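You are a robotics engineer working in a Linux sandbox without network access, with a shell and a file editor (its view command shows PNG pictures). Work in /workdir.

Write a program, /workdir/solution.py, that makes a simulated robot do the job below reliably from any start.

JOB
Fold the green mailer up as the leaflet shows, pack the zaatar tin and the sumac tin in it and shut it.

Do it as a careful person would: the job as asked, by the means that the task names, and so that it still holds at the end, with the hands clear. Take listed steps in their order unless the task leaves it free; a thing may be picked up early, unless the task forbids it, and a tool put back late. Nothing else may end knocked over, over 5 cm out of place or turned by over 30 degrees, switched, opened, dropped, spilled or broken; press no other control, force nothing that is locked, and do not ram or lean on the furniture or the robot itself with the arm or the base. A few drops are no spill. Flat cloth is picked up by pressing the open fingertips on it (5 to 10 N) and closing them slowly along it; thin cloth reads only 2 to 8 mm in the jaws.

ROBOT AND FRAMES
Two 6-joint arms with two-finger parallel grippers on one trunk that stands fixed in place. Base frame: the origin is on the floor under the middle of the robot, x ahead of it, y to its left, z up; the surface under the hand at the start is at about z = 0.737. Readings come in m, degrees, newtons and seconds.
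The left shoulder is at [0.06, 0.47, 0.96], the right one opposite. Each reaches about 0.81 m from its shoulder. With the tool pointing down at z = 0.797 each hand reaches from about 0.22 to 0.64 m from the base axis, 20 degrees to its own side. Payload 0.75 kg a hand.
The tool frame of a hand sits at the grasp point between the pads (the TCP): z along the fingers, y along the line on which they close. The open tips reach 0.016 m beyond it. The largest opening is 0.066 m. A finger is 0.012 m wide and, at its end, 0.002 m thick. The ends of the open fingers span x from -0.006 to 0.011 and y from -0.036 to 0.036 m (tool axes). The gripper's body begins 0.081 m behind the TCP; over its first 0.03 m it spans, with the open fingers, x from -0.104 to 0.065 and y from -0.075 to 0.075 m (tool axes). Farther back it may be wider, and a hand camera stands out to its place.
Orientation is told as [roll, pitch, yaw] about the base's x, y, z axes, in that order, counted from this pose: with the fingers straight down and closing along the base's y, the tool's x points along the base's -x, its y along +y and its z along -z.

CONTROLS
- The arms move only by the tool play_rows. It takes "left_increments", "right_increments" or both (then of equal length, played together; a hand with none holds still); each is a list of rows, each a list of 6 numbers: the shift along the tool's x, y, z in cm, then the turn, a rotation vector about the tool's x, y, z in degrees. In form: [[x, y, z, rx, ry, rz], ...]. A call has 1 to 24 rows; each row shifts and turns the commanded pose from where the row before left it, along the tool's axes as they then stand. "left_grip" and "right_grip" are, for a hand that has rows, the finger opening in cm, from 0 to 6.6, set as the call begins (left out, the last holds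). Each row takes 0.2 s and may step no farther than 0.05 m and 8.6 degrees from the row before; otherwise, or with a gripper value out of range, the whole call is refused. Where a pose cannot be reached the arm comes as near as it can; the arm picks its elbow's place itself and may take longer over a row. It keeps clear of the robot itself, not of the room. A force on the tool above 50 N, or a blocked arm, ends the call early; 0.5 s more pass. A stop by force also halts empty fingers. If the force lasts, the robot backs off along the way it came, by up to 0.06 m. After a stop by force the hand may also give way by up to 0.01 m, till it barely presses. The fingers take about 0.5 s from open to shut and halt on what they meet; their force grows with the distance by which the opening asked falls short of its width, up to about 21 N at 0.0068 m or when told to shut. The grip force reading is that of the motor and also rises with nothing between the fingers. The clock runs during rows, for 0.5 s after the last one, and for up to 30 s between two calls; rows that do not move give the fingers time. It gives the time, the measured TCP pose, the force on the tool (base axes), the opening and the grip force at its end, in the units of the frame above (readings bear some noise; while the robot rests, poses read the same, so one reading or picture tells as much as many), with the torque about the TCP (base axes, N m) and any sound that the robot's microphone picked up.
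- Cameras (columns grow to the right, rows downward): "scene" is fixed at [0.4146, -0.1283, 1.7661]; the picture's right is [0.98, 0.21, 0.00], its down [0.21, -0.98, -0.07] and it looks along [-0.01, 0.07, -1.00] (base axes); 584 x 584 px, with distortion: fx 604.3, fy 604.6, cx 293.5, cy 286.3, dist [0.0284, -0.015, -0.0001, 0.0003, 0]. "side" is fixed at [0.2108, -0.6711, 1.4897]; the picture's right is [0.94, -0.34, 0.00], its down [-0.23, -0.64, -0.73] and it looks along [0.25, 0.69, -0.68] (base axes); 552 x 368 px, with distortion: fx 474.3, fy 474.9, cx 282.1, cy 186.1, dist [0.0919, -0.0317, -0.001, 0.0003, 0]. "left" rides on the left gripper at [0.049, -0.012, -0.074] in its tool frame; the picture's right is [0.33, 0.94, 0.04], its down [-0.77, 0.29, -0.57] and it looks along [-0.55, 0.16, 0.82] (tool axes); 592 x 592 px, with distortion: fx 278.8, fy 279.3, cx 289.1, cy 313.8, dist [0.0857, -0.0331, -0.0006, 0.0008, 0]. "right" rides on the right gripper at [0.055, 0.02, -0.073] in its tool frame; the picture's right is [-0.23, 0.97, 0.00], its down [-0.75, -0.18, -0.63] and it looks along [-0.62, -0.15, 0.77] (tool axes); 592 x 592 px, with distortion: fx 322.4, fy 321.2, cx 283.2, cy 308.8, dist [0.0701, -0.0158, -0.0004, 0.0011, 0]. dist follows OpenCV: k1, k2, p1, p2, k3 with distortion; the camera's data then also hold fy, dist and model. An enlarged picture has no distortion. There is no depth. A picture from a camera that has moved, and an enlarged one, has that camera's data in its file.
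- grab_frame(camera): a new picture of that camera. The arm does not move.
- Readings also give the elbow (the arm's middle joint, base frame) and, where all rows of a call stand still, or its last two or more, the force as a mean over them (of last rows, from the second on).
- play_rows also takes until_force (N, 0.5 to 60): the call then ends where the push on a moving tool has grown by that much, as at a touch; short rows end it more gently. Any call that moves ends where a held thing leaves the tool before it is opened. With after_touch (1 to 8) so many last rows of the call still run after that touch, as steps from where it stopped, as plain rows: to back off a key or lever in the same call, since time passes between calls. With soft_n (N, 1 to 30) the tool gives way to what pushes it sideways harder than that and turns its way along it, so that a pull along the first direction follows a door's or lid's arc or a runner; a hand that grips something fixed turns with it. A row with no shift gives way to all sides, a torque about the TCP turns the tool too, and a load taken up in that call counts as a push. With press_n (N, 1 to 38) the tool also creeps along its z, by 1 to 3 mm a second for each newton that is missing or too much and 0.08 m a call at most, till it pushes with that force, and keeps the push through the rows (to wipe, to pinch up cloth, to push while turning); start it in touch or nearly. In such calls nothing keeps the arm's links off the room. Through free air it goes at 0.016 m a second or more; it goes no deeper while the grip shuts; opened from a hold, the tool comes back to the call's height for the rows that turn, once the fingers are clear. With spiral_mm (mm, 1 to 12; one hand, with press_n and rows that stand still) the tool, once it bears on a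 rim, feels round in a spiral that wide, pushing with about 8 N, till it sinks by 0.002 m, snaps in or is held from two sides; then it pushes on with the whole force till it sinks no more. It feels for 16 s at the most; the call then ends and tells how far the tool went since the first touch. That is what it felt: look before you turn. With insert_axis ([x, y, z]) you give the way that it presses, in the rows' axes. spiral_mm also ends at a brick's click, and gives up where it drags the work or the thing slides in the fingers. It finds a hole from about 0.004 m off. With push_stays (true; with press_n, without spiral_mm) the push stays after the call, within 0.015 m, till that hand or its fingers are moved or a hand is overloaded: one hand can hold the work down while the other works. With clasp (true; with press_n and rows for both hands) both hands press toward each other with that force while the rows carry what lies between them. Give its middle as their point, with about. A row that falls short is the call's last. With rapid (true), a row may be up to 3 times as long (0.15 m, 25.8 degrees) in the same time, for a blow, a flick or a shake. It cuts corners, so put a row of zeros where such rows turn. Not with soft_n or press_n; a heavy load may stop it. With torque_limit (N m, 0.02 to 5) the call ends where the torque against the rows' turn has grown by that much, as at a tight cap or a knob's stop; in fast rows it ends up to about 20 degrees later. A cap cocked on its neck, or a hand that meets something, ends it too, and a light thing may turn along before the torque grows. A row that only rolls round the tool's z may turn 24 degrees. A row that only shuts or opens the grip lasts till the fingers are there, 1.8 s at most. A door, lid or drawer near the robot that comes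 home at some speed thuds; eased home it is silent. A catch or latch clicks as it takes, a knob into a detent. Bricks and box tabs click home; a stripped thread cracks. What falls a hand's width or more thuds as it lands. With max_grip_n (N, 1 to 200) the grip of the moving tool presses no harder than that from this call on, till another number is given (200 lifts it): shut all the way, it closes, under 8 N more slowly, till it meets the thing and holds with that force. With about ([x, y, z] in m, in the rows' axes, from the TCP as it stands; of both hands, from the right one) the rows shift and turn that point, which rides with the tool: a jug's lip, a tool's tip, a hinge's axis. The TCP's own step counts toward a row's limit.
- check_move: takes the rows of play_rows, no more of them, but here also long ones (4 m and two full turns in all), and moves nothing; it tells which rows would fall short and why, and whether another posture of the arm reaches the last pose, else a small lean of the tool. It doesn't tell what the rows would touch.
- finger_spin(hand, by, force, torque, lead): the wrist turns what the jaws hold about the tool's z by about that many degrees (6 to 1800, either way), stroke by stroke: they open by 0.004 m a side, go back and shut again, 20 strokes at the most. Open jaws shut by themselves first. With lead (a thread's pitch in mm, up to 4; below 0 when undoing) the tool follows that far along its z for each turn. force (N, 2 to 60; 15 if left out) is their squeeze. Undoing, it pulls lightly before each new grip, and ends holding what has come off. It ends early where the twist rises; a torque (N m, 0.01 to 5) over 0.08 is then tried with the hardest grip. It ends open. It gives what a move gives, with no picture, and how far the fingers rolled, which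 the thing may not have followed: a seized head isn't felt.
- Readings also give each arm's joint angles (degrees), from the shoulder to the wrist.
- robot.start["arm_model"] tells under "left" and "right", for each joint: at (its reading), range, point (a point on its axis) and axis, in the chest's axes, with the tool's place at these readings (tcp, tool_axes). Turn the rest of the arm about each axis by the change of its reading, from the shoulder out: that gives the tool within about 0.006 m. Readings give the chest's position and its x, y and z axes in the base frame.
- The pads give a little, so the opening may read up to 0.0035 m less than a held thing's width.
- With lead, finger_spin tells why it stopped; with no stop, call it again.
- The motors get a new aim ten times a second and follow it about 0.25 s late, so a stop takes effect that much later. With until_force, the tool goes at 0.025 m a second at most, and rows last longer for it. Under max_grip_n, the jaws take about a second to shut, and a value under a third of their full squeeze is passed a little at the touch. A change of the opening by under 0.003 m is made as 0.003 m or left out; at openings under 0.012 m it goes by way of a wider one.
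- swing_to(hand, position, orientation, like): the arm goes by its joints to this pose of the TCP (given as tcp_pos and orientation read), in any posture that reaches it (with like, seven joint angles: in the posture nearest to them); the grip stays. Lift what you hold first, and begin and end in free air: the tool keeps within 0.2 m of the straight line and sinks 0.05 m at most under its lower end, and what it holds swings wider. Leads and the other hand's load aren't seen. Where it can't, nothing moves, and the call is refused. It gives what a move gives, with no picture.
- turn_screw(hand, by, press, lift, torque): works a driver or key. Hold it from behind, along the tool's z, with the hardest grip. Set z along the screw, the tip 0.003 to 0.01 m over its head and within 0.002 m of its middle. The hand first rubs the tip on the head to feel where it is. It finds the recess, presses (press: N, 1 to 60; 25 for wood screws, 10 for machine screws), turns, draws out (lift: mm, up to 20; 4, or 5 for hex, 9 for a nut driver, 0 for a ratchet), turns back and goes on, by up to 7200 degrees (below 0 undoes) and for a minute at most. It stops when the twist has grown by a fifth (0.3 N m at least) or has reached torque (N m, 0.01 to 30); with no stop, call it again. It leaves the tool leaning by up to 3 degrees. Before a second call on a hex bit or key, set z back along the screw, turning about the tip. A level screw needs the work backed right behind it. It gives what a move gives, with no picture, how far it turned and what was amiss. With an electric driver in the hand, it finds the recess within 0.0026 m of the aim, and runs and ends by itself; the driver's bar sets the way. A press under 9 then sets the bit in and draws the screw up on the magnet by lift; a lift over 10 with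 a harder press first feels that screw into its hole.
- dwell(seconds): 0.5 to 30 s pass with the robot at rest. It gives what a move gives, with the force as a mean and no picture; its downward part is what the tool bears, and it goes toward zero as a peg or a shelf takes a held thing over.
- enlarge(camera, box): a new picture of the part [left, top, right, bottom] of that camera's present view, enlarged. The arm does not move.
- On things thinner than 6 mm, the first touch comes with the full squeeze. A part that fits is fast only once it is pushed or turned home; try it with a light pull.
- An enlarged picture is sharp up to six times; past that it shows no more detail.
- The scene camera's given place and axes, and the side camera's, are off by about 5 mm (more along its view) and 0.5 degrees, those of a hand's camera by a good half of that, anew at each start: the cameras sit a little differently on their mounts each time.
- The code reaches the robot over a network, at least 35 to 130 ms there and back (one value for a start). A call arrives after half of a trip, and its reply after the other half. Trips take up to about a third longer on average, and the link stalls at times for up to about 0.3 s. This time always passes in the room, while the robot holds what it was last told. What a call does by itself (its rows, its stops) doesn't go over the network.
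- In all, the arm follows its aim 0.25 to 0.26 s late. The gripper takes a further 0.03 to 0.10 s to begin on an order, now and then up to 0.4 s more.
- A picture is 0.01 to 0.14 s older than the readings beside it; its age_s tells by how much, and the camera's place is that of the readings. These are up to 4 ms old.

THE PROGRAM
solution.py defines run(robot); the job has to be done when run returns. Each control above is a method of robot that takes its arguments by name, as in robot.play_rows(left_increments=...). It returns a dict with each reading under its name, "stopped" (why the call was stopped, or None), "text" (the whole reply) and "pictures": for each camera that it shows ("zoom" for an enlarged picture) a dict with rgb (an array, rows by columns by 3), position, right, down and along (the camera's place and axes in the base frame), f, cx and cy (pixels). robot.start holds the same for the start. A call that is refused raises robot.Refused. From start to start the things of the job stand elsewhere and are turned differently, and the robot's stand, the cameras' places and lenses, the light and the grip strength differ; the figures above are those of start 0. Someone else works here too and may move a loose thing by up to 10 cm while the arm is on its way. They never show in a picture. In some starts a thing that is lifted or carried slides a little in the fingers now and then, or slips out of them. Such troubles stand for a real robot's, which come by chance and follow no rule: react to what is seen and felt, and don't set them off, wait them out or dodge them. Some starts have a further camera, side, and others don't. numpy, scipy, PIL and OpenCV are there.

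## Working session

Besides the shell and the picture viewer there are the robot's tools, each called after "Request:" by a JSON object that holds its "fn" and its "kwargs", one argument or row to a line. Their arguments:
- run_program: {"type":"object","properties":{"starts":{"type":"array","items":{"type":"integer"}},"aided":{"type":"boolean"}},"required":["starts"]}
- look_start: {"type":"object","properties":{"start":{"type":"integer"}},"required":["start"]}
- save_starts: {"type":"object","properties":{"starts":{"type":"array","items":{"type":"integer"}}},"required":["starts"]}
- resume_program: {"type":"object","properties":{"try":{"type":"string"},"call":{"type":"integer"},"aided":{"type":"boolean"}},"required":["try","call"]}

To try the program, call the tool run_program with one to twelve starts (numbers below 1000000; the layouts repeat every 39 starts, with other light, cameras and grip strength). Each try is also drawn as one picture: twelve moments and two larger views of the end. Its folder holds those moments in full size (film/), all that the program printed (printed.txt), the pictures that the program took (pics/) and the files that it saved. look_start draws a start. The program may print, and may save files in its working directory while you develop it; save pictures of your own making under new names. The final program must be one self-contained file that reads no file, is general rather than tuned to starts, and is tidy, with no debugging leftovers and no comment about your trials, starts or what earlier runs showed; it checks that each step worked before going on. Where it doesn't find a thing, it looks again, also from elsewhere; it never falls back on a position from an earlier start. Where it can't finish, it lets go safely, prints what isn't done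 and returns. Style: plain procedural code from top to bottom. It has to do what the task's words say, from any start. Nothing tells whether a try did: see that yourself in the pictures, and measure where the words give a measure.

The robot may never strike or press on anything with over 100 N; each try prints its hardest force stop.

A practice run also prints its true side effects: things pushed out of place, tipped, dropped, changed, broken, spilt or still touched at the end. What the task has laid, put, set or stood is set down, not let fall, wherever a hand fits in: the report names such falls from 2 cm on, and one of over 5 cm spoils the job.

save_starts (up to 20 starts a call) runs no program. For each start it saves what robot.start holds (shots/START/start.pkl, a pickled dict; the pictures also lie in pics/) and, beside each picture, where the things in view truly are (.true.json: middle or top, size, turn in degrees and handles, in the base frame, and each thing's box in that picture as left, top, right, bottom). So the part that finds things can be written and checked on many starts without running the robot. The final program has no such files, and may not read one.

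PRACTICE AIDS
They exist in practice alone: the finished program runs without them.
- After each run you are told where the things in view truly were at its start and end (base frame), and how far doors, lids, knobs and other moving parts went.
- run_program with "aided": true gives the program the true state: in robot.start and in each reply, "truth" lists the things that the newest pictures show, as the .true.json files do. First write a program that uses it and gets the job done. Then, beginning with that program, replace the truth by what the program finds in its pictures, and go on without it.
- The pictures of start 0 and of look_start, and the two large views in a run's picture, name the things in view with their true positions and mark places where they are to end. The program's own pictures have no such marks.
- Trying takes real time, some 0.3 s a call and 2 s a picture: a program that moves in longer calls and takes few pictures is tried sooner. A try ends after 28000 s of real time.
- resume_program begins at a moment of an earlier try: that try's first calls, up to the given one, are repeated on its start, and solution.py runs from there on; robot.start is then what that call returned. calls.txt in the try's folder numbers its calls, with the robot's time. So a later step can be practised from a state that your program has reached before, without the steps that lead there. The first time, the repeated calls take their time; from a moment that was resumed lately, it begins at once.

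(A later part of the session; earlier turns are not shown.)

Request:
{"fn": "run_program", "kwargs": {
  "starts": [345,353,337,338,344,348,350,359,369,385,386,379]
}}

```text
start 345: the program ran to its end; ended at 3359 s after 1864 calls; force stops 0; side effects: tin board was pushed out of place; picture: runs/121_start345/film.png
truly, at the start (base frame, m): green mailer middle [0.305, -0.34, 0.747], turned -100.0 degrees; zaatar tin middle [0.368, 0.038, 0.771], turned 174.0 degrees; green mailer inside top [0.309, -0.341, 0.748], turned -100.0 degrees; sumac tin middle [0.367, -0.05, 0.771], turned -137.0 degrees; narrow beech board middle [0.377, -0.019, 0.751], turned 164.0 degrees; green mailer left inner wall middle [0.337, -0.161, 0.747], turned to 0.0 degrees (shut 90.0, open 0.0); green mailer right back ear middle [0.368, -0.469, 0.747], turned to 0.0 degrees (shut 90.0, open 0.0); green mailer right outer wall middle [0.284, -0.459, 0.747], turned to -0.0 degrees (shut 90.0, open 0.0); green mailer right wall top middle [0.278, -0.49, 0.747], turned to 0.0 degrees (shut 90.0, open 0.0); green mailer left wall top middle [0.332, -0.191, 0.747], turned to 0.0 degrees (shut 90.0, open 0.0); green mailer right inner wall middle [0.273, -0.519, 0.747], turned to 0.0 degrees (shut 90.0, open 0.0); green mailer back wall middle [0.39, -0.355, 0.747], turned to -0.0 degrees (shut 90.0, open 0.0); green mailer left front ear middle [0.241, -0.211, 0.747], turned to -0.0 degrees (shut 90.0, open 0.0); green mailer right lid wing middle [0.457, -0.471, 0.747], turned to 0.0 degrees (shut 90.0, open 0.0); green mailer right front ear middle [0.201, -0.439, 0.747], turned to -0.0 degrees (shut 90.0, open 0.0); green mailer left outer wall middle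 [0.326, -0.221, 0.747], turned to -0.0 degrees (shut 90.0, open 0.0)
truly, at the end (base frame, m): green mailer middle [0.338, -0.272, 0.747], turned -95.0 degrees; zaatar tin middle [0.344, -0.325, 0.763], turned 132.0 degrees; green mailer inside top [0.342, -0.272, 0.748], turned -95.0 degrees; sumac tin middle [0.351, -0.22, 0.763], turned 176.0 degrees; green mailer right wall top middle [0.33, -0.362, 0.802], turned to 88.7 degrees (shut 90.0, open 0.0); green mailer right lid wing middle [0.331, -0.354, 0.78], turned to 88.8 degrees (shut 90.0, open 0.0); green mailer right outer wall middle [0.33, -0.365, 0.775], turned to 89.5 degrees (shut 90.0, open 0.0); green mailer right inner wall middle [0.33, -0.358, 0.775], turned to 90.6 degrees (shut 90.0, open 0.0); green mailer lid middle [0.338, -0.272, 0.8], turned to 91.0 degrees (shut 90.0, open 0.0); green mailer right back ear middle [0.362, -0.364, 0.773], turned to 89.5 degrees (shut 90.0, open 0.0); green mailer right front ear middle [0.297, -0.359, 0.773], turned to 89.5 degrees (shut 90.0, open 0.0); green mailer back wall middle [0.396, -0.277, 0.775], turned to 91.1 degrees (shut 90.0, open 0.0); green mailer tuck flap middle [0.282, -0.267, 0.774], turned to 88.5 degrees (shut 90.0, open 0.0); green mailer front wall middle [0.279, -0.267, 0.774], turned to 89.3 degrees (shut 90.0, open 0.0); green mailer left wall top middle [0.345, -0.182, 0.802], turned to 93.0 degrees (shut 90.0, open 0.0); green mailer left lid wing middle [0.344, -0.19, 0.78], turned to 88.8 degrees (shut 90.0, open 0.0)
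truly, parts that move: green mailer left inner wall turns from 90 (shut) to 0 (open) degrees: 0 at the start, 0 to 110.2 on the way, 86.2 at the end; green mailer right back ear turns from 90 (shut) to 0 (open) degrees: 0 at the start, -1.4 to 164.9 on the way, 89.5 at the end; green mailer right outer wall turns from 90 (shut) to 0 (open) degrees: -0 at the start, -0 to 91.9 on the way, 89.5 at the end; green mailer right wall top turns from 90 (shut) to 0 (open) degrees: 0 at the start, -0.1 to 90.6 on the way, 88.7 at the end; green mailer left wall top turns from 90 (shut) to 0 (open) degrees: 0 at the start, -0.4 to 93.7 on the way, 93 at the end; green mailer right inner wall turns from 90 (shut) to 0 (open) degrees: 0 at the start, 0 to 110.1 on the way, 90.6 at the end; green mailer back wall turns from 90 (shut) to 0 (open) degrees: -0 at the start, -0 to 92.3 on the way, 91.1 at the end; green mailer left front ear turns from 90 (shut) to 0 (open) degrees: -0 at the start, -0 to 172 on the way, 89.5 at the end
Beginning the step anew: the card does not come off the table.
Beginning the step anew: the card does not come off the table.
Beginning the step anew: the card does not come off the table.
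Beginning the step anew: the board is not to be seen.
Beginning the step anew: the board is not to be seen.
Beginning the step anew: the board is not to be seen.
Stopped: the board is not to be seen. Not done: putting the board back

start 353: the program ran to its end; ended at 58 s after 74 calls; force stops 0; side effects: none; picture: runs/121_start353/film.png
truly, at the start (base frame, m): green mailer middle [0.238, -0.083, 0.74], turned -77.0 degrees; zaatar tin middle [0.281, 0.164, 0.762], turned 154.0 degrees; green mailer inside top [0.242, -0.082, 0.741], turned -77.0 degrees; sumac tin middle [0.377, 0.149, 0.762], turned 38.0 degrees; green mailer back wall middle [0.323, -0.063, 0.74], turned to -0.0 degrees (shut 90.0, open 0.0); green mailer right back ear middle [0.347, -0.176, 0.74], turned to 0.0 degrees (shut 90.0, open 0.0); green mailer lid middle [0.405, -0.044, 0.74], turned to -0.0 degrees (shut 90.0, open 0.0); green mailer right lid wing middle [0.43, -0.143, 0.74], turned to 0.0 degrees (shut 90.0, open 0.0); green mailer right outer wall middle [0.265, -0.2, 0.74], turned to -0.0 degrees (shut 90.0, open 0.0); green mailer right wall top middle [0.272, -0.231, 0.74], turned to 0.0 degrees (shut 90.0, open 0.0); narrow beech board middle [0.324, 0.178, 0.744], turned -97.0 degrees; green mailer right inner wall middle [0.279, -0.26, 0.74], turned to 0.0 degrees (shut 90.0, open 0.0); green mailer left back ear middle [0.295, 0.05, 0.74], turned to 0.0 degrees (shut 90.0, open 0.0); green mailer tuck flap middle [0.484, -0.026, 0.74], turned to -0.0 degrees (shut 90.0, open 0.0); green mailer left lid wing middle [0.384, 0.056, 0.74], turned to 0.0 degrees (shut 90.0, open 0.0); green mailer front wall middle [0.154, -0.102, 0.74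], turned to 0.0 degrees (shut 90.0, open 0.0)
truly, at the end (base frame, m): green mailer middle [0.238, -0.083, 0.74], turned -77.0 degrees; zaatar tin middle [0.281, 0.164, 0.762], turned 154.0 degrees; green mailer inside top [0.242, -0.082, 0.741], turned -77.0 degrees; sumac tin middle [0.377, 0.149, 0.762], turned 38.0 degrees; green mailer left back ear middle [0.295, 0.05, 0.74], turned to 0.0 degrees (shut 90.0, open 0.0); green mailer left outer wall middle [0.211, 0.035, 0.74], turned to -0.0 degrees (shut 90.0, open 0.0); green mailer left wall top middle [0.204, 0.065, 0.74], turned to 0.0 degrees (shut 90.0, open 0.0); green mailer left inner wall middle [0.197, 0.095, 0.74], turned to 0.0 degrees (shut 90.0, open 0.0); green mailer left lid wing middle [0.384, 0.056, 0.74], turned to 0.0 degrees (shut 90.0, open 0.0); narrow beech board middle [0.324, 0.178, 0.744], turned -97.0 degrees; green mailer back wall middle [0.323, -0.063, 0.74], turned to -0.0 degrees (shut 90.0, open 0.0); green mailer right inner wall middle [0.279, -0.26, 0.74], turned to 0.0 degrees (shut 90.0, open 0.0); green mailer lid middle [0.405, -0.044, 0.74], turned to -0.0 degrees (shut 90.0, open 0.0); green mailer right wall top middle [0.272, -0.231, 0.74], turned to 0.0 degrees (shut 90.0, open 0.0); green mailer front wall middle [0.154, -0.102, 0.74], turned to 0.0 degrees (shut 90.0, open 0.0); green mailer right outer wall middle [0.265, -0.2, 0.74], turned to -0.0 degrees (shut 90.0, open 0.0)
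truly, parts that move: green mailer back wall turns from 90 (shut) to 0 (open) degrees: -0 at the start, -0 to -0 on the way, -0 at the end; green mailer right back ear turns from 90 (shut) to 0 (open) degrees: 0 at the start, 0 to 0 on the way, 0 at the end; green mailer lid turns from 90 (shut) to 0 (open) degrees: -0 at the start, -0 to -0 on the way, -0 at the end; green mailer right lid wing turns from 90 (shut) to 0 (open) degrees: 0 at the start, 0 to 0 on the way, 0 at the end; green mailer right outer wall turns from 90 (shut) to 0 (open) degrees: -0 at the start, -0 to -0 on the way, -0 at the end; green mailer right wall top turns from 90 (shut) to 0 (open) degrees: 0 at the start, 0 to 0 on the way, 0 at the end; green mailer right inner wall turns from 90 (shut) to 0 (open) degrees: 0 at the start, 0 to 0 on the way, 0 at the end; green mailer left back ear turns from 90 (shut) to 0 (open) degrees: 0 at the start, 0 to 0 on the way, 0 at the end
Beginning the step anew: the zaatar tin is not to be seen.
Beginning the step anew: the zaatar tin is not to be seen.
Beginning the step anew: the zaatar tin is not to be seen.
Stopped: the zaatar tin is not to be seen. Not done: making room for the blank, truing the arms, lifting the back wall, creasing the back wall, raising the front wall, folding the left ears, folding the right ears, raising the right side wall, locking the right side wall, raising the left side wall, locking the left side wall, bringing the box to the middle, packing the zaatar tin, packing the sumac tin, folding the wings and the tuck flap, shutting the lid, pushing the mailer off the board's place, putting the board back

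start 337: the program ran to its end; ended at 1213 s after 1044 calls; force stops 0; side effects: none; picture: runs/121_start337/film.png
truly, at the start (base frame, m): green mailer middle [0.333, -0.141, 0.736], turned -60.0 degrees; zaatar tin middle [0.256, 0.134, 0.76], turned 130.0 degrees; green mailer inside top [0.337, -0.139, 0.738], turned -60.0 degrees; sumac tin middle [0.358, 0.126, 0.76], turned 15.0 degrees; narrow beech board middle [0.303, 0.146, 0.74], turned -86.0 degrees; green mailer left back ear middle [0.348, 0.002, 0.736], turned to 0.0 degrees (shut 90.0, open 0.0); green mailer left lid wing middle [0.431, 0.034, 0.736], turned to 0.0 degrees (shut 90.0, open 0.0); green mailer left inner wall middle [0.241, 0.016, 0.736], turned to 0.0 degrees (shut 90.0, open 0.0); green mailer left wall top middle [0.256, -0.01, 0.736], turned to 0.0 degrees (shut 90.0, open 0.0); green mailer left outer wall middle [0.272, -0.037, 0.736], turned to -0.0 degrees (shut 90.0, open 0.0); green mailer front wall middle [0.259, -0.185, 0.736], turned to 0.0 degrees (shut 90.0, open 0.0); green mailer back wall middle [0.408, -0.098, 0.736], turned to -0.0 degrees (shut 90.0, open 0.0); green mailer right outer wall middle [0.394, -0.246, 0.736], turned to -0.0 degrees (shut 90.0, open 0.0); green mailer right front ear middle [0.318, -0.285, 0.736], turned to -0.0 degrees (shut 90.0, open 0.0); green mailer left front ear middle [0.201, -0.085, 0.736], turned to -0.0 degrees (shut 90.0, open 0.0); green mailer right back ear middle [0.465, -0.198, 0.736], turned to 0.0 degrees (shut 90.0, open 0.0)
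truly, at the end (base frame, m): green mailer middle [0.38, -0.06, 0.736], turned -95.0 degrees; zaatar tin middle [0.387, -0.091, 0.753], turned 65.0 degrees; green mailer inside top [0.384, -0.06, 0.738], turned -95.0 degrees; sumac tin middle [0.39, -0.013, 0.753], turned -51.0 degrees; green mailer right wall top middle [0.373, -0.15, 0.791], turned to 89.8 degrees (shut 90.0, open 0.0); green mailer right outer wall middle [0.373, -0.153, 0.764], turned to 89.5 degrees (shut 90.0, open 0.0); green mailer right front ear middle [0.34, -0.147, 0.763], turned to 89.5 degrees (shut 90.0, open 0.0); green mailer right lid wing middle [0.373, -0.142, 0.769], turned to 88.8 degrees (shut 90.0, open 0.0); green mailer right inner wall middle [0.373, -0.146, 0.764], turned to 89.4 degrees (shut 90.0, open 0.0); green mailer right back ear middle [0.405, -0.152, 0.762], turned to 89.5 degrees (shut 90.0, open 0.0); narrow beech board middle [0.305, 0.144, 0.74], turned -86.0 degrees; tumbler middle [0.622, 0.342, 0.781], turned -103.0 degrees; green mailer lid middle [0.381, -0.06, 0.789], turned to 91.2 degrees (shut 90.0, open 0.0); green mailer front wall middle [0.321, -0.055, 0.764], turned to 89.3 degrees (shut 90.0, open 0.0); green mailer tuck flap middle [0.324, -0.055, 0.763], turned to 88.4 degrees (shut 90.0, open 0.0); green mailer back wall middle [0.438, -0.065, 0.764], turned to 91.1 degrees (shut 90.0, open 0.0)
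truly, parts that move: green mailer left back ear turns from 90 (shut) to 0 (open) degrees: 0 at the start, -2 to 170.2 on the way, 89.5 at the end; green mailer left lid wing turns from 90 (shut) to 0 (open) degrees: 0 at the start, 0 to 102.7 on the way, 88.8 at the end; green mailer left inner wall turns from 90 (shut) to 0 (open) degrees: 0 at the start, 0 to 108.4 on the way, 89 at the end; green mailer left wall top turns from 90 (shut) to 0 (open) degrees: 0 at the start, -0.3 to 99.2 on the way, 90.3 at the end; green mailer left outer wall turns from 90 (shut) to 0 (open) degrees: -0 at the start, -1.3 to 90.5 on the way, 89.5 at the end; green mailer front wall turns from 90 (shut) to 0 (open) degrees: 0 at the start, 0 to 90.5 on the way, 89.3 at the end; green mailer back wall turns from 90 (shut) to 0 (open) degrees: -0 at the start, -0 to 92.3 on the way, 91.1 at the end; green mailer right outer wall turns from 90 (shut) to 0 (open) degrees: -0 at the start, -0.1 to 92.2 on the way, 89.5 at the end

start 338: the program ran to its end; ended at 1230 s after 1072 calls; force stops 0; side effects: none; picture: runs/121_start338/film.png
truly, at the start (base frame, m): green mailer middle [0.364, -0.183, 0.745], turned -73.0 degrees; zaatar tin middle [0.329, 0.127, 0.768], turned 127.0 degrees; green mailer inside top [0.368, -0.182, 0.746], turned -73.0 degrees; sumac tin middle [0.41, 0.133, 0.768], turned 131.0 degrees; green mailer right outer wall middle [0.4, -0.299, 0.745], turned to -0.0 degrees (shut 90.0, open 0.0); green mailer right wall top middle [0.409, -0.328, 0.745], turned to 0.0 degrees (shut 90.0, open 0.0); green mailer right back ear middle [0.48, -0.269, 0.745], turned to 0.0 degrees (shut 90.0, open 0.0); green mailer right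 inner wall middle [0.418, -0.357, 0.745], turned to 0.0 degrees (shut 90.0, open 0.0); green mailer back wall middle [0.447, -0.158, 0.745], turned to -0.0 degrees (shut 90.0, open 0.0); green mailer right front ear middle [0.317, -0.319, 0.745], turned to -0.0 degrees (shut 90.0, open 0.0); green mailer front wall middle [0.282, -0.209, 0.745], turned to 0.0 degrees (shut 90.0, open 0.0); green mailer right lid wing middle [0.559, -0.229, 0.745], turned to 0.0 degrees (shut 90.0, open 0.0); green mailer lid middle [0.528, -0.132, 0.745], turned to -0.0 degrees (shut 90.0, open 0.0); narrow beech board middle [0.369, 0.148, 0.749], turned -82.0 degrees; green mailer left outer wall middle [0.328, -0.068, 0.745], turned to -0.0 degrees (shut 90.0, open 0.0); green mailer left back ear middle [0.411, -0.047, 0.745], turned to 0.0 degrees (shut 90.0, open 0.0)
truly, at the end (base frame, m): green mailer middle [0.369, -0.057, 0.745], turned -93.0 degrees; zaatar tin middle [0.375, -0.089, 0.76], turned 81.0 degrees; green mailer inside top [0.373, -0.057, 0.746], turned -93.0 degrees; sumac tin middle [0.379, -0.014, 0.76], turned 65.0 degrees; spray bottle middle [0.558, 0.434, 0.878], turned 26.0 degrees; green mailer right wall top middle [0.364, -0.147, 0.8], turned to 91.1 degrees (shut 90.0, open 0.0); green mailer right outer wall middle [0.364, -0.15, 0.773], turned to 89.5 degrees (shut 90.0, open 0.0); green mailer right front ear middle [0.331, -0.145, 0.771], turned to 89.5 degrees (shut 90.0, open 0.0); green mailer right lid wing middle [0.364, -0.139, 0.777], turned to 88.8 degrees (shut 90.0, open 0.0); green mailer right inner wall middle [0.364, -0.143, 0.773], turned to 88.1 degrees (shut 90.0, open 0.0); green mailer right back ear middle [0.396, -0.148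, 0.77], turned to 89.5 degrees (shut 90.0, open 0.0); narrow beech board middle [0.364, 0.145, 0.749], turned -82.0 degrees; green mailer lid middle [0.369, -0.057, 0.798], turned to 90.9 degrees (shut 90.0, open 0.0); green mailer front wall middle [0.31, -0.053, 0.772], turned to 89.1 degrees (shut 90.0, open 0.0); green mailer tuck flap middle [0.313, -0.053, 0.771], turned to 88.6 degrees (shut 90.0, open 0.0); green mailer left wall top middle [0.374, 0.034, 0.8], turned to 89.6 degrees (shut 90.0, open 0.0)
truly, parts that move: green mailer right outer wall turns from 90 (shut) to 0 (open) degrees: -0 at the start, -0 to 92.1 on the way, 89.5 at the end; green mailer right wall top turns from 90 (shut) to 0 (open) degrees: 0 at the start, -0.2 to 93 on the way, 91.1 at the end; green mailer right back ear turns from 90 (shut) to 0 (open) degrees: 0 at the start, -1.3 to 169.5 on the way, 89.5 at the end; green mailer right inner wall turns from 90 (shut) to 0 (open) degrees: 0 at the start, 0 to 109.9 on the way, 88.1 at the end; green mailer back wall turns from 90 (shut) to 0 (open) degrees: -0 at the start, -0 to 92.3 on the way, 91.3 at the end; green mailer right front ear turns from 90 (shut) to 0 (open) degrees: -0 at the start, -0 to 172 on the way, 89.5 at the end; green mailer front wall turns from 90 (shut) to 0 (open) degrees: 0 at the start, 0 to 90.2 on the way, 89.1 at the end; green mailer right lid wing turns from 90 (shut) to 0 (open) degrees: 0 at the start, -0.8 to 97.8 on the way, 88.8 at the end

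start 344: the program ran to its end; ended at 1122 s after 948 calls; force stops 0; side effects: none; picture: runs/121_start344/film.png
truly, at the start (base frame, m): green mailer middle [0.32, -0.071, 0.746], turned -88.0 degrees; zaatar tin middle [0.363, 0.271, 0.769], turned -41.0 degrees; green mailer inside top [0.324, -0.071, 0.747], turned -88.0 degrees; sumac tin middle [0.301, 0.223, 0.769], turned 101.0 degrees; green mailer back wall middle [0.407, -0.068, 0.746], turned to -0.0 degrees (shut 90.0, open 0.0); green mailer front wall middle [0.234, -0.074, 0.746], turned to 0.0 degrees (shut 90.0, open 0.0); green mailer left outer wall middle [0.316, 0.05, 0.746], turned to -0.0 degrees (shut 90.0, open 0.0); green mailer left back ear middle [0.402, 0.047, 0.746], turned to 0.0 degrees (shut 90.0, open 0.0); green mailer right outer wall middle [0.324, -0.192, 0.746], turned to -0.0 degrees (shut 90.0, open 0.0); green mailer right back ear middle [0.409, -0.184, 0.746], turned to 0.0 degrees (shut 90.0, open 0.0); green mailer left wall top middle [0.315, 0.081, 0.746], turned to 0.0 degrees (shut 90.0, open 0.0); green mailer lid middle [0.492, -0.066, 0.746], turned to -0.0 degrees (shut 90.0, open 0.0); green mailer left front ear middle [0.231, 0.042, 0.746], turned to -0.0 degrees (shut 90.0, open 0.0); green mailer right wall top middle [0.325, -0.223, 0.746], turned to 0.0 degrees (shut 90.0, open 0.0); green mailer right front ear middle [0.239, -0.19, 0.746], turned to -0.0 degrees (shut 90.0, open 0.0); green mailer left inner wall middle [0.314, 0.111, 0.746], turned to 0.0 degrees (shut 90.0, open 0.0)
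truly, at the end (base frame, m): green mailer middle [0.367, -0.001, 0.746], turned -95.0 degrees; zaatar tin middle [0.371, -0.036, 0.761], turned -105.0 degrees; green mailer inside top [0.371, -0.001, 0.747], turned -95.0 degrees; sumac tin middle [0.377, 0.035, 0.761], turned 40.0 degrees; narrow beech board middle [0.353, 0.254, 0.749], turned -74.0 degrees; green mailer right wall top middle [0.358, -0.09, 0.801], turned to 93.0 degrees (shut 90.0, open 0.0); green mailer left wall top middle [0.375, 0.089, 0.801], turned to 93.6 degrees (shut 90.0, open 0.0); green mailer left front ear middle [0.342, 0.092, 0.772], turned to 89.5 degrees (shut 90.0, open 0.0); green mailer right outer wall middle [0.358, -0.094, 0.774], turned to 89.5 degrees (shut 90.0, open 0.0); green mailer left outer wall middle [0.375, 0.092, 0.774], turned to 89.5 degrees (shut 90.0, open 0.0); green mailer right front ear middle [0.325, -0.087, 0.772], turned to 89.5 degrees (shut 90.0, open 0.0); green mailer right inner wall middle [0.358, -0.087, 0.773], turned to 86.2 degrees (shut 90.0, open 0.0); green mailer left inner wall middle [0.375, 0.085, 0.773], turned to 85.7 degrees (shut 90.0, open 0.0); green mailer left lid wing middle [0.374, 0.081, 0.778], turned to 88.8 degrees (shut 90.0, open 0.0); green mailer left back ear middle [0.407, 0.086, 0.771], turned to 89.5 degrees (shut 90.0, open 0.0); kitchen roll middle [0.731, 0.321, 0.859], turned 155.0 degrees
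truly, parts that move: green mailer back wall turns from 90 (shut) to 0 (open) degrees: -0 at the start, -0 to 92.3 on the way, 91.3 at the end; green mailer front wall turns from 90 (shut) to 0 (open) degrees: 0 at the start, 0 to 90.4 on the way, 89.2 at the end; green mailer left outer wall turns from 90 (shut) to 0 (open) degrees: -0 at the start, -1 to 90.5 on the way, 89.5 at the end; green mailer left back ear turns from 90 (shut) to 0 (open) degrees: 0 at the start, -1.4 to 168.5 on the way, 89.5 at the end; green mailer right outer wall turns from 90 (shut) to 0 (open) degrees: -0 at the start, -0 to 94 on the way, 89.5 at the end; green mailer right back ear turns from 90 (shut) to 0 (open) degrees: 0 at the start, -1.3 to 165.9 on the way, 89.5 at the end; green mailer left wall top turns from 90 (shut) to 0 (open) degrees: 0 at the start, -0.3 to 99.3 on the way, 93.6 at the end; green mailer lid turns from 90 (shut) to 0 (open) degrees: -0 at the start, -1.9 to 91 on the way, 91 at the end

start 348: the program ran to its end; ended at 1169 s after 1055 calls; force stops 0; side effects: none; picture: runs/121_start348/film.png
truly, at the start (base frame, m): green mailer middle [0.366, -0.146, 0.74], turned -101.0 degrees; zaatar tin middle [0.288, 0.121, 0.762], turned 97.0 degrees; green mailer inside top [0.37, -0.147, 0.742], turned -101.0 degrees; sumac tin middle [0.379, 0.124, 0.762], turned -120.0 degrees; green mailer front wall middle [0.282, -0.129, 0.74], turned to 0.0 degrees (shut 90.0, open 0.0); narrow beech board middle [0.33, 0.141, 0.744], turned -82.0 degrees; green mailer right front ear middle [0.26, -0.243, 0.74], turned to -0.0 degrees (shut 90.0, open 0.0); green mailer right outer wall middle [0.342, -0.265, 0.74], turned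 to -0.0 degrees (shut 90.0, open 0.0); green mailer left front ear middle [0.306, -0.015, 0.74], turned to -0.0 degrees (shut 90.0, open 0.0); green mailer right wall top middle [0.336, -0.295, 0.74], turned to 0.0 degrees (shut 90.0, open 0.0); green mailer back wall middle [0.451, -0.163, 0.74], turned to -0.0 degrees (shut 90.0, open 0.0); green mailer left inner wall middle [0.402, 0.033, 0.74], turned to 0.0 degrees (shut 90.0, open 0.0); green mailer right inner wall middle [0.33, -0.325, 0.74], turned to 0.0 degrees (shut 90.0, open 0.0); green mailer left wall top middle [0.396, 0.003, 0.74], turned to 0.0 degrees (shut 90.0, open 0.0); green mailer right back ear middle [0.427, -0.277, 0.74], turned to 0.0 degrees (shut 90.0, open 0.0); green mailer left outer wall middle [0.39, -0.027, 0.74], turned to -0.0 degrees (shut 90.0, open 0.0)
truly, at the end (base frame, m): green mailer middle [0.374, -0.066, 0.74], turned -92.0 degrees; zaatar tin middle [0.382, -0.106, 0.755], turned 37.0 degrees; green mailer inside top [0.378, -0.066, 0.742], turned -92.0 degrees; sumac tin middle [0.381, -0.028, 0.755], turned 177.0 degrees; green mailer right wall top middle [0.371, -0.156, 0.796], turned to 84.7 degrees (shut 90.0, open 0.0); green mailer right outer wall middle [0.371, -0.159, 0.768], turned to 89.5 degrees (shut 90.0, open 0.0); green mailer right front ear middle [0.337, -0.155, 0.767], turned to 89.5 degrees (shut 90.0, open 0.0); green mailer right inner wall middle [0.371, -0.152, 0.769], turned to 94.5 degrees (shut 90.0, open 0.0); green mailer right lid wing middle [0.371, -0.148, 0.773], turned to 88.9 degrees (shut 90.0, open 0.0); green mailer right back ear middle [0.403, -0.157, 0.766], turned to 89.5 degrees (shut 90.0, open 0.0); narrow beech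 board middle [0.355, 0.141, 0.744], turned -82.0 degrees; green mailer lid middle [0.374, -0.066, 0.793], turned to 91.0 degrees (shut 90.0, open 0.0); green mailer front wall middle [0.315, -0.064, 0.768], turned to 89.2 degrees (shut 90.0, open 0.0); green mailer tuck flap middle [0.318, -0.064, 0.767], turned to 88.5 degrees (shut 90.0, open 0.0); green mailer back wall middle [0.432, -0.068, 0.768], turned to 91.3 degrees (shut 90.0, open 0.0); green mailer left wall top middle [0.377, 0.024, 0.795], turned to 93.4 degrees (shut 90.0, open 0.0)
truly, parts that move: green mailer front wall turns from 90 (shut) to 0 (open) degrees: 0 at the start, 0 to 90.8 on the way, 89.2 at the end; green mailer right front ear turns from 90 (shut) to 0 (open) degrees: -0 at the start, -0 to 172 on the way, 89.5 at the end; green mailer right outer wall turns from 90 (shut) to 0 (open) degrees: -0 at the start, -0 to 91.6 on the way, 89.5 at the end; green mailer left front ear turns from 90 (shut) to 0 (open) degrees: -0 at the start, -0 to 172 on the way, 89.5 at the end; green mailer right wall top turns from 90 (shut) to 0 (open) degrees: 0 at the start, -0.3 to 92.5 on the way, 84.7 at the end; green mailer back wall turns from 90 (shut) to 0 (open) degrees: -0 at the start, -0 to 92.3 on the way, 91.3 at the end; green mailer left inner wall turns from 90 (shut) to 0 (open) degrees: 0 at the start, 0 to 108.7 on the way, 85.9 at the end; green mailer right inner wall turns from 90 (shut) to 0 (open) degrees: 0 at the start, 0 to 109.5 on the way, 94.5 at the end

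start 350: the program ran to its end; ended at 1337 s after 1096 calls; force stops 0; side effects: none; picture: runs/121_start350/film.png
truly, at the start (base frame, m): green mailer middle [0.322, -0.23, 0.735], turned -101.0 degrees; zaatar tin middle [0.296, 0.068, 0.757], turned -16.0 degrees; green mailer inside top [0.326, -0.231, 0.737], turned -101.0 degrees; sumac tin middle [0.404, 0.047, 0.757], turned 44.0 degrees; green mailer right lid wing middle [0.472, -0.364, 0.735], turned to 0.0 degrees (shut 90.0, open 0.0); green mailer right back ear middle [0.384, -0.36, 0.735], turned to 0.0 degrees (shut 90.0, open 0.0); narrow beech board middle [0.338, 0.054, 0.739], turned -102.0 degrees; green mailer lid middle [0.49, -0.263, 0.735], turned to -0.0 degrees (shut 90.0, open 0.0); mailer leaflet middle [0.683, -0.353, 0.867], turned -98.0 degrees; green mailer back wall middle [0.407, -0.247, 0.735], turned to -0.0 degrees (shut 90.0, open 0.0); green mailer right outer wall middle [0.299, -0.349, 0.735], turned to -0.0 degrees (shut 90.0, open 0.0); green mailer right inner wall middle [0.287, -0.409, 0.735], turned to 0.0 degrees (shut 90.0, open 0.0); green mailer left inner wall middle [0.357, -0.052, 0.735], turned to 0.0 degrees (shut 90.0, open 0.0); green mailer tuck flap middle [0.57, -0.278, 0.735], turned to -0.0 degrees (shut 90.0, open 0.0); green mailer left wall top middle [0.351, -0.081, 0.735], turned to 0.0 degrees (shut 90.0, open 0.0); green mailer left outer wall middle [0.345, -0.112, 0.735], turned to -0.0 degrees (shut 90.0, open 0.0)
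truly, at the end (base frame, m): green mailer middle [0.373, -0.165, 0.735], turned -88.0 degrees; zaatar tin middle [0.384, -0.171, 0.75], turned -73.0 degrees; green mailer inside top [0.377, -0.165, 0.737], turned -88.0 degrees; sumac tin middle [0.379, -0.109, 0.75], turned -15.0 degrees; green mailer right wall top middle [0.376, -0.255, 0.791], turned to 87.4 degrees (shut 90.0, open 0.0); green mailer right outer wall middle [0.376, -0.258, 0.763], turned to 89.5 degrees (shut 90.0, open 0.0); green mailer right lid wing middle [0.376, -0.247, 0.768], turned to 88.8 degrees (shut 90.0, open 0.0); green mailer right inner wall middle [0.376, -0.251, 0.764], turned to 91.9 degrees (shut 90.0, open 0.0); green mailer right back ear middle [0.409, -0.254, 0.761], turned to 89.5 degrees (shut 90.0, open 0.0); green mailer lid middle [0.374, -0.165, 0.788], turned to 91.4 degrees (shut 90.0, open 0.0); green mailer front wall middle [0.314, -0.167, 0.763], turned to 89.4 degrees (shut 90.0, open 0.0); green mailer tuck flap middle [0.317, -0.167, 0.762], turned to 88.1 degrees (shut 90.0, open 0.0); green mailer back wall middle [0.431, -0.163, 0.763], turned to 90.9 degrees (shut 90.0, open 0.0); green mailer left wall top middle [0.369, -0.075, 0.791], turned to 80.8 degrees (shut 90.0, open 0.0); green mailer left lid wing middle [0.37, -0.082, 0.768], turned to 88.8 degrees (shut 90.0, open 0.0); green mailer left inner wall middle [0.37, -0.078, 0.765], turned to 98.3 degrees (shut 90.0, open 0.0)
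truly, parts that move: green mailer right lid wing turns from 90 (shut) to 0 (open) degrees: 0 at the start, 0 to 99.8 on the way, 88.8 at the end; green mailer right back ear turns from 90 (shut) to 0 (open) degrees: 0 at the start, -1.3 to 165.7 on the way, 89.5 at the end; green mailer lid turns from 90 (shut) to 0 (open) degrees: -0 at the start, -1.9 to 91.5 on the way, 91.4 at the end; green mailer back wall turns from 90 (shut) to 0 (open) degrees: -0 at the start, -0 to 92.3 on the way, 90.9 at the end; green mailer right outer wall turns from 90 (shut) to 0 (open) degrees: -0 at the start, -0 to 92.1 on the way, 89.5 at the end; green mailer right inner wall turns from 90 (shut) to 0 (open) degrees: 0 at the start, 0 to 110.3 on the way, 91.9 at the end; green mailer left inner wall turns from 90 (shut) to 0 (open) degrees: 0 at the start, 0 to 109.6 on the way, 98.3 at the end; green mailer tuck flap turns from 90 (shut) to 0 (open) degrees: -0 at the start, -0 to 124.7 on the way, 88.1 at the end

start 359: the program ran to its end; ended at 1182 s after 1017 calls; force stops 0; side effects: none; picture: runs/121_start359/film.png
truly, at the start (base frame, m): green mailer middle [0.246, -0.161, 0.747], turned -105.0 degrees; zaatar tin middle [0.456, 0.115, 0.771], turned 176.0 degrees; green mailer inside top [0.25, -0.162, 0.749], turned -105.0 degrees; sumac tin middle [0.376, 0.161, 0.771], turned 93.0 degrees; green mailer lid middle [0.411, -0.206, 0.747], turned to -0.0 degrees (shut 90.0, open 0.0); green mailer right lid wing middle [0.386, -0.305, 0.747], turned to 0.0 degrees (shut 90.0, open 0.0); green mailer back wall middle [0.33, -0.184, 0.747], turned to -0.0 degrees (shut 90.0, open 0.0); green mailer right back ear middle [0.298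, -0.296, 0.747], turned to 0.0 degrees (shut 90.0, open 0.0); green mailer tuck flap middle [0.49, -0.227, 0.747], turned to -0.0 degrees (shut 90.0, open 0.0); narrow beech board middle [0.403, 0.138, 0.751], turned -122.0 degrees; green mailer left lid wing middle [0.439, -0.108, 0.747], turned to 0.0 degrees (shut 90.0, open 0.0); green mailer right outer wall middle [0.215, -0.278, 0.747], turned to -0.0 degrees (shut 90.0, open 0.0); green mailer left inner wall middle [0.293, 0.015, 0.747], turned to 0.0 degrees (shut 90.0, open 0.0); green mailer left back ear middle [0.358, -0.072, 0.747], turned to 0.0 degrees (shut 90.0, open 0.0); green mailer right wall top middle [0.207, -0.308, 0.747], turned to 0.0 degrees (shut 90.0, open 0.0); green mailer left wall top middle [0.285, -0.015, 0.747], turned to 0.0 degrees (shut 90.0, open 0.0)
truly, at the end (base frame, m): green mailer middle [0.356, -0.095, 0.747], turned -96.0 degrees; zaatar tin middle [0.36, -0.139, 0.764], turned 150.0 degrees; green mailer inside top [0.36, -0.096, 0.749], turned -96.0 degrees; sumac tin middle [0.369, -0.055, 0.764], turned 25.0 degrees; green mailer right wall top middle [0.346, -0.185, 0.802], turned to 91.0 degrees (shut 90.0, open 0.0); green mailer right outer wall middle [0.346, -0.188, 0.775], turned to 89.5 degrees (shut 90.0, open 0.0); green mailer right lid wing middle [0.347, -0.177, 0.78], turned to 88.8 degrees (shut 90.0, open 0.0); green mailer right inner wall middle [0.347, -0.181, 0.775], turned to 88.2 degrees (shut 90.0, open 0.0); green mailer right back ear middle [0.378, -0.188, 0.773], turned to 89.5 degrees (shut 90.0, open 0.0); green mailer lid middle [0.356, -0.095, 0.8], turned to 91.0 degrees (shut 90.0, open 0.0); narrow beech board middle [0.397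, 0.131, 0.751], turned -123.0 degrees; green mailer back wall middle [0.414, -0.102, 0.775], turned to 91.3 degrees (shut 90.0, open 0.0); green mailer tuck flap middle [0.3, -0.089, 0.774], turned to 88.6 degrees (shut 90.0, open 0.0); green mailer front wall middle [0.297, -0.089, 0.775], turned to 89.2 degrees (shut 90.0, open 0.0); wooden mill handle middle [0.627, 0.216, 0.791], turned -86.0 degrees; green mailer left wall top middle [0.366, -0.006, 0.803], turned to 85.5 degrees (shut 90.0, open 0.0)
truly, parts that move: green mailer lid turns from 90 (shut) to 0 (open) degrees: -0 at the start, -0.6 to 91 on the way, 91 at the end; green mailer right lid wing turns from 90 (shut) to 0 (open) degrees: 0 at the start, -1 to 97.8 on the way, 88.8 at the end; green mailer back wall turns from 90 (shut) to 0 (open) degrees: -0 at the start, -0 to 92.3 on the way, 91.3 at the end; green mailer right back ear turns from 90 (shut) to 0 (open) degrees: 0 at the start, -1.3 to 163 on the way, 89.5 at the end; green mailer tuck flap turns from 90 (shut) to 0 (open) degrees: -0 at the start, -0 to 132 on the way, 88.6 at the end; green mailer left lid wing turns from 90 (shut) to 0 (open) degrees: 0 at the start, -1.5 to 103 on the way, 88.8 at the end; green mailer right outer wall turns from 90 (shut) to 0 (open) degrees: -0 at the start, -0 to 91.9 on the way, 89.5 at the end; green mailer left inner wall turns from 90 (shut) to 0 (open) degrees: 0 at the start, 0 to 109.5 on the way, 93.8 at the end

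start 369: the program ran to its end; ended at 1227 s after 1020 calls; force stops 0; side effects: none; picture: runs/121_start369/film.png
truly, at the start (base frame, m): green mailer middle [0.299, -0.174, 0.743], turned -73.0 degrees; zaatar tin middle [0.313, 0.095, 0.765], turned -93.0 degrees; green mailer inside top [0.303, -0.172, 0.745], turned -73.0 degrees; sumac tin middle [0.377, 0.143, 0.765], turned -155.0 degrees; green mailer right back ear middle [0.414, -0.26, 0.743], turned to 0.0 degrees (shut 90.0, open 0.0); green mailer right inner wall middle [0.352, -0.348, 0.743], turned to 0.0 degrees (shut 90.0, open 0.0); green mailer right wall top middle [0.343, -0.319, 0.743], turned to 0.0 degrees (shut 90.0, open 0.0); green mailer right outer wall middle [0.334, -0.289, 0.743], turned to -0.0 degrees (shut 90.0, open 0.0); green mailer right lid wing middle [0.494, -0.221, 0.743], turned to 0.0 degrees (shut 90.0, open 0.0); green mailer back wall middle [0.382, -0.148, 0.743], turned to -0.0 degrees (shut 90.0, open 0.0); green mailer right front ear middle [0.251, -0.309, 0.743], turned to -0.0 degrees (shut 90.0, open 0.0); green mailer lid middle [0.463, -0.124, 0.743], turned to -0.0 degrees (shut 90.0, open 0.0); green mailer left inner wall middle [0.246, 0.001, 0.743], turned to 0.0 degrees (shut 90.0, open 0.0); narrow beech board middle [0.35, 0.128, 0.747], turned -73.0 degrees; green mailer left wall top middle [0.255, -0.028, 0.743], turned to 0.0 degrees (shut 90.0, open 0.0); green mailer left back ear middle [0.347, -0.038, 0.743], turned to 0.0 degrees (shut 90.0, open 0.0)
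truly, at the end (base frame, m): green mailer middle [0.376, -0.094, 0.743], turned -95.0 degrees; zaatar tin middle [0.381, -0.133, 0.758], turned -156.0 degrees; green mailer inside top [0.38, -0.094, 0.745], turned -95.0 degrees; sumac tin middle [0.386, -0.051, 0.758], turned 142.0 degrees; green mailer right wall top middle [0.368, -0.184, 0.798], turned to 90.8 degrees (shut 90.0, open 0.0); green mailer right outer wall middle [0.368, -0.187, 0.771], turned to 89.5 degrees (shut 90.0, open 0.0); green mailer right front ear middle [0.335, -0.18, 0.77], turned to 89.5 degrees (shut 90.0, open 0.0); green mailer right lid wing middle [0.369, -0.176, 0.776], turned to 88.8 degrees (shut 90.0, open 0.0); green mailer right inner wall middle [0.368, -0.18, 0.771], turned to 88.5 degrees (shut 90.0, open 0.0); green mailer right back ear middle [0.4, -0.187, 0.769], turned to 89.5 degrees (shut 90.0, open 0.0); green mailer lid middle [0.377, -0.094, 0.796], turned to 91.4 degrees (shut 90.0, open 0.0); narrow beech board middle [0.351, 0.127, 0.747], turned -73.0 degrees; green mailer front wall middle [0.317, -0.088, 0.771], turned to 89.3 degrees (shut 90.0, open 0.0); green mailer tuck flap middle [0.32, -0.089, 0.77], turned to 88.1 degrees (shut 90.0, open 0.0); green mailer back wall middle [0.435, -0.099, 0.771], turned to 90.9 degrees (shut 90.0, open 0.0); green mailer left wall top middle [0.385, -0.004, 0.798], turned to 92.1 degrees (shut 90.0, open 0.0)
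truly, parts that move: green mailer right back ear turns from 90 (shut) to 0 (open) degrees: 0 at the start, -1 to 162.9 on the way, 89.5 at the end; green mailer right inner wall turns from 90 (shut) to 0 (open) degrees: 0 at the start, 0 to 110.1 on the way, 88.5 at the end; green mailer right wall top turns from 90 (shut) to 0 (open) degrees: 0 at the start, -0.1 to 92.4 on the way, 90.8 at the end; green mailer right outer wall turns from 90 (shut) to 0 (open) degrees: -0 at the start, -0 to 94.4 on the way, 89.5 at the end; green mailer right lid wing turns from 90 (shut) to 0 (open) degrees: 0 at the start, -0.3 to 99.2 on the way, 88.8 at the end; green mailer back wall turns from 90 (shut) to 0 (open) degrees: -0 at the start, -0 to 92.3 on the way, 90.9 at the end; green mailer right front ear turns from 90 (shut) to 0 (open) degrees: -0 at the start, -0 to 172 on the way, 89.5 at the end; green mailer lid turns from 90 (shut) to 0 (open) degrees: -0 at the start, -0.6 to 91.4 on the way, 91.4 at the end

start 385: the program ran to its end; ended at 1272 s after 1120 calls; force stops 0; side effects: none; picture: runs/121_start385/film.png
truly, at the start (base frame, m): green mailer middle [0.325, -0.253, 0.743], turned -112.0 degrees; zaatar tin middle [0.282, 0.044, 0.765], turned -142.0 degrees; green mailer inside top [0.328, -0.254, 0.745], turned -112.0 degrees; sumac tin middle [0.399, 0.042, 0.765], turned -54.0 degrees; green mailer right lid wing middle [0.448, -0.412, 0.743], turned to 0.0 degrees (shut 90.0, open 0.0); green mailer lid middle [0.484, -0.316, 0.743], turned to -0.0 degrees (shut 90.0, open 0.0); green mailer right back ear middle [0.361, -0.392, 0.743], turned to 0.0 degrees (shut 90.0, open 0.0); green mailer back wall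 middle [0.405, -0.285, 0.743], turned to -0.0 degrees (shut 90.0, open 0.0); green mailer tuck flap middle [0.559, -0.346, 0.743], turned to -0.0 degrees (shut 90.0, open 0.0); green mailer right outer wall middle [0.28, -0.365, 0.743], turned to -0.0 degrees (shut 90.0, open 0.0); maamoul press leaflet middle [0.71, 0.776, 0.894], turned -84.0 degrees; green mailer right wall top middle [0.269, -0.394, 0.743], turned to 0.0 degrees (shut 90.0, open 0.0); green mailer left lid wing middle [0.523, -0.222, 0.743], turned to 0.0 degrees (shut 90.0, open 0.0); green mailer right inner wall middle [0.257, -0.422, 0.743], turned to 0.0 degrees (shut 90.0, open 0.0); green mailer left back ear middle [0.447, -0.177, 0.743], turned to 0.0 degrees (shut 90.0, open 0.0); green mailer left outer wall middle [0.369, -0.14, 0.743], turned to -0.0 degrees (shut 90.0, open 0.0)
truly, at the end (base frame, m): green mailer middle [0.372, -0.128, 0.743], turned -94.0 degrees; zaatar tin middle [0.376, -0.139, 0.758], turned 151.0 degrees; green mailer inside top [0.376, -0.129, 0.745], turned -94.0 degrees; sumac tin middle [0.381, -0.073, 0.758], turned -120.0 degrees; green mailer right wall top middle [0.365, -0.218, 0.798], turned to 93.1 degrees (shut 90.0, open 0.0); green mailer right outer wall middle [0.365, -0.222, 0.771], turned to 89.5 degrees (shut 90.0, open 0.0); green mailer right lid wing middle [0.366, -0.211, 0.776], turned to 88.8 degrees (shut 90.0, open 0.0); green mailer right inner wall middle [0.365, -0.215, 0.771], turned to 86.1 degrees (shut 90.0, open 0.0); green mailer right back ear middle [0.398, -0.221, 0.769], turned to 89.5 degrees (shut 90.0, open 0.0); green mailer lid middle [0.372, -0.128, 0.796], turned to 91.2 degrees (shut 90.0, open 0.0); green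 mailer front wall middle [0.312, -0.124, 0.77], turned to 89.3 degrees (shut 90.0, open 0.0); green mailer tuck flap middle [0.316, -0.124, 0.77], turned to 88.3 degrees (shut 90.0, open 0.0); green mailer back wall middle [0.43, -0.133, 0.771], turned to 91.1 degrees (shut 90.0, open 0.0); green mailer left wall top middle [0.378, -0.038, 0.798], turned to 89.9 degrees (shut 90.0, open 0.0); narrow beech board middle [0.34, 0.065, 0.747], turned -90.0 degrees; green mailer left lid wing middle [0.377, -0.046, 0.776], turned to 88.8 degrees (shut 90.0, open 0.0)
truly, parts that move: green mailer right lid wing turns from 90 (shut) to 0 (open) degrees: 0 at the start, -0.3 to 99.1 on the way, 88.8 at the end; green mailer lid turns from 90 (shut) to 0 (open) degrees: -0 at the start, -1.7 to 91.2 on the way, 91.2 at the end; green mailer right back ear turns from 90 (shut) to 0 (open) degrees: 0 at the start, -1.2 to 172 on the way, 89.5 at the end; green mailer back wall turns from 90 (shut) to 0 (open) degrees: -0 at the start, -0 to 92.3 on the way, 91.1 at the end; green mailer tuck flap turns from 90 (shut) to 0 (open) degrees: -0 at the start, -0.1 to 116.9 on the way, 88.3 at the end; green mailer right outer wall turns from 90 (shut) to 0 (open) degrees: -0 at the start, -0 to 92.2 on the way, 89.5 at the end; green mailer right wall top turns from 90 (shut) to 0 (open) degrees: 0 at the start, -0.3 to 94.5 on the way, 93.1 at the end; green mailer left lid wing turns from 90 (shut) to 0 (open) degrees: 0 at the start, -0.1 to 101.9 on the way, 88.8 at the end

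start 386: the program ran to its end; ended at 1225 s after 1054 calls; force stops 0; side effects: none; picture: runs/121_start386/film.png
truly, at the start (base frame, m): green mailer middle [0.305, -0.214, 0.751], turned -65.0 degrees; zaatar tin middle [0.402, 0.098, 0.775], turned 110.0 degrees; green mailer inside top [0.308, -0.212, 0.753], turned -65.0 degrees; sumac tin middle [0.302, 0.074, 0.775], turned 122.0 degrees; narrow beech board middle [0.357, 0.082, 0.755], turned -90.0 degrees; green mailer left lid wing middle [0.418, -0.048, 0.751], turned to 0.0 degrees (shut 90.0, open 0.0); green mailer left back ear middle [0.333, -0.073, 0.751], turned to 0.0 degrees (shut 90.0, open 0.0); green mailer left inner wall middle [0.227, -0.049, 0.751], turned to 0.0 degrees (shut 90.0, open 0.0); green mailer left wall top middle [0.24, -0.076, 0.751], turned to 0.0 degrees (shut 90.0, open 0.0); green mailer left outer wall middle [0.253, -0.104, 0.751], turned to -0.0 degrees (shut 90.0, open 0.0); green mailer lid middle [0.46, -0.141, 0.751], turned to -0.0 degrees (shut 90.0, open 0.0); green mailer back wall middle [0.383, -0.177, 0.751], turned to -0.0 degrees (shut 90.0, open 0.0); green mailer right outer wall middle [0.356, -0.323, 0.751], turned to -0.0 degrees (shut 90.0, open 0.0); green mailer right back ear middle [0.431, -0.283, 0.751], turned to 0.0 degrees (shut 90.0, open 0.0); green mailer tuck flap middle [0.533, -0.107, 0.751], turned to -0.0 degrees (shut 90.0, open 0.0); green mailer front wall middle [0.226, -0.25, 0.751], turned to 0.0 degrees (shut 90.0, open 0.0)
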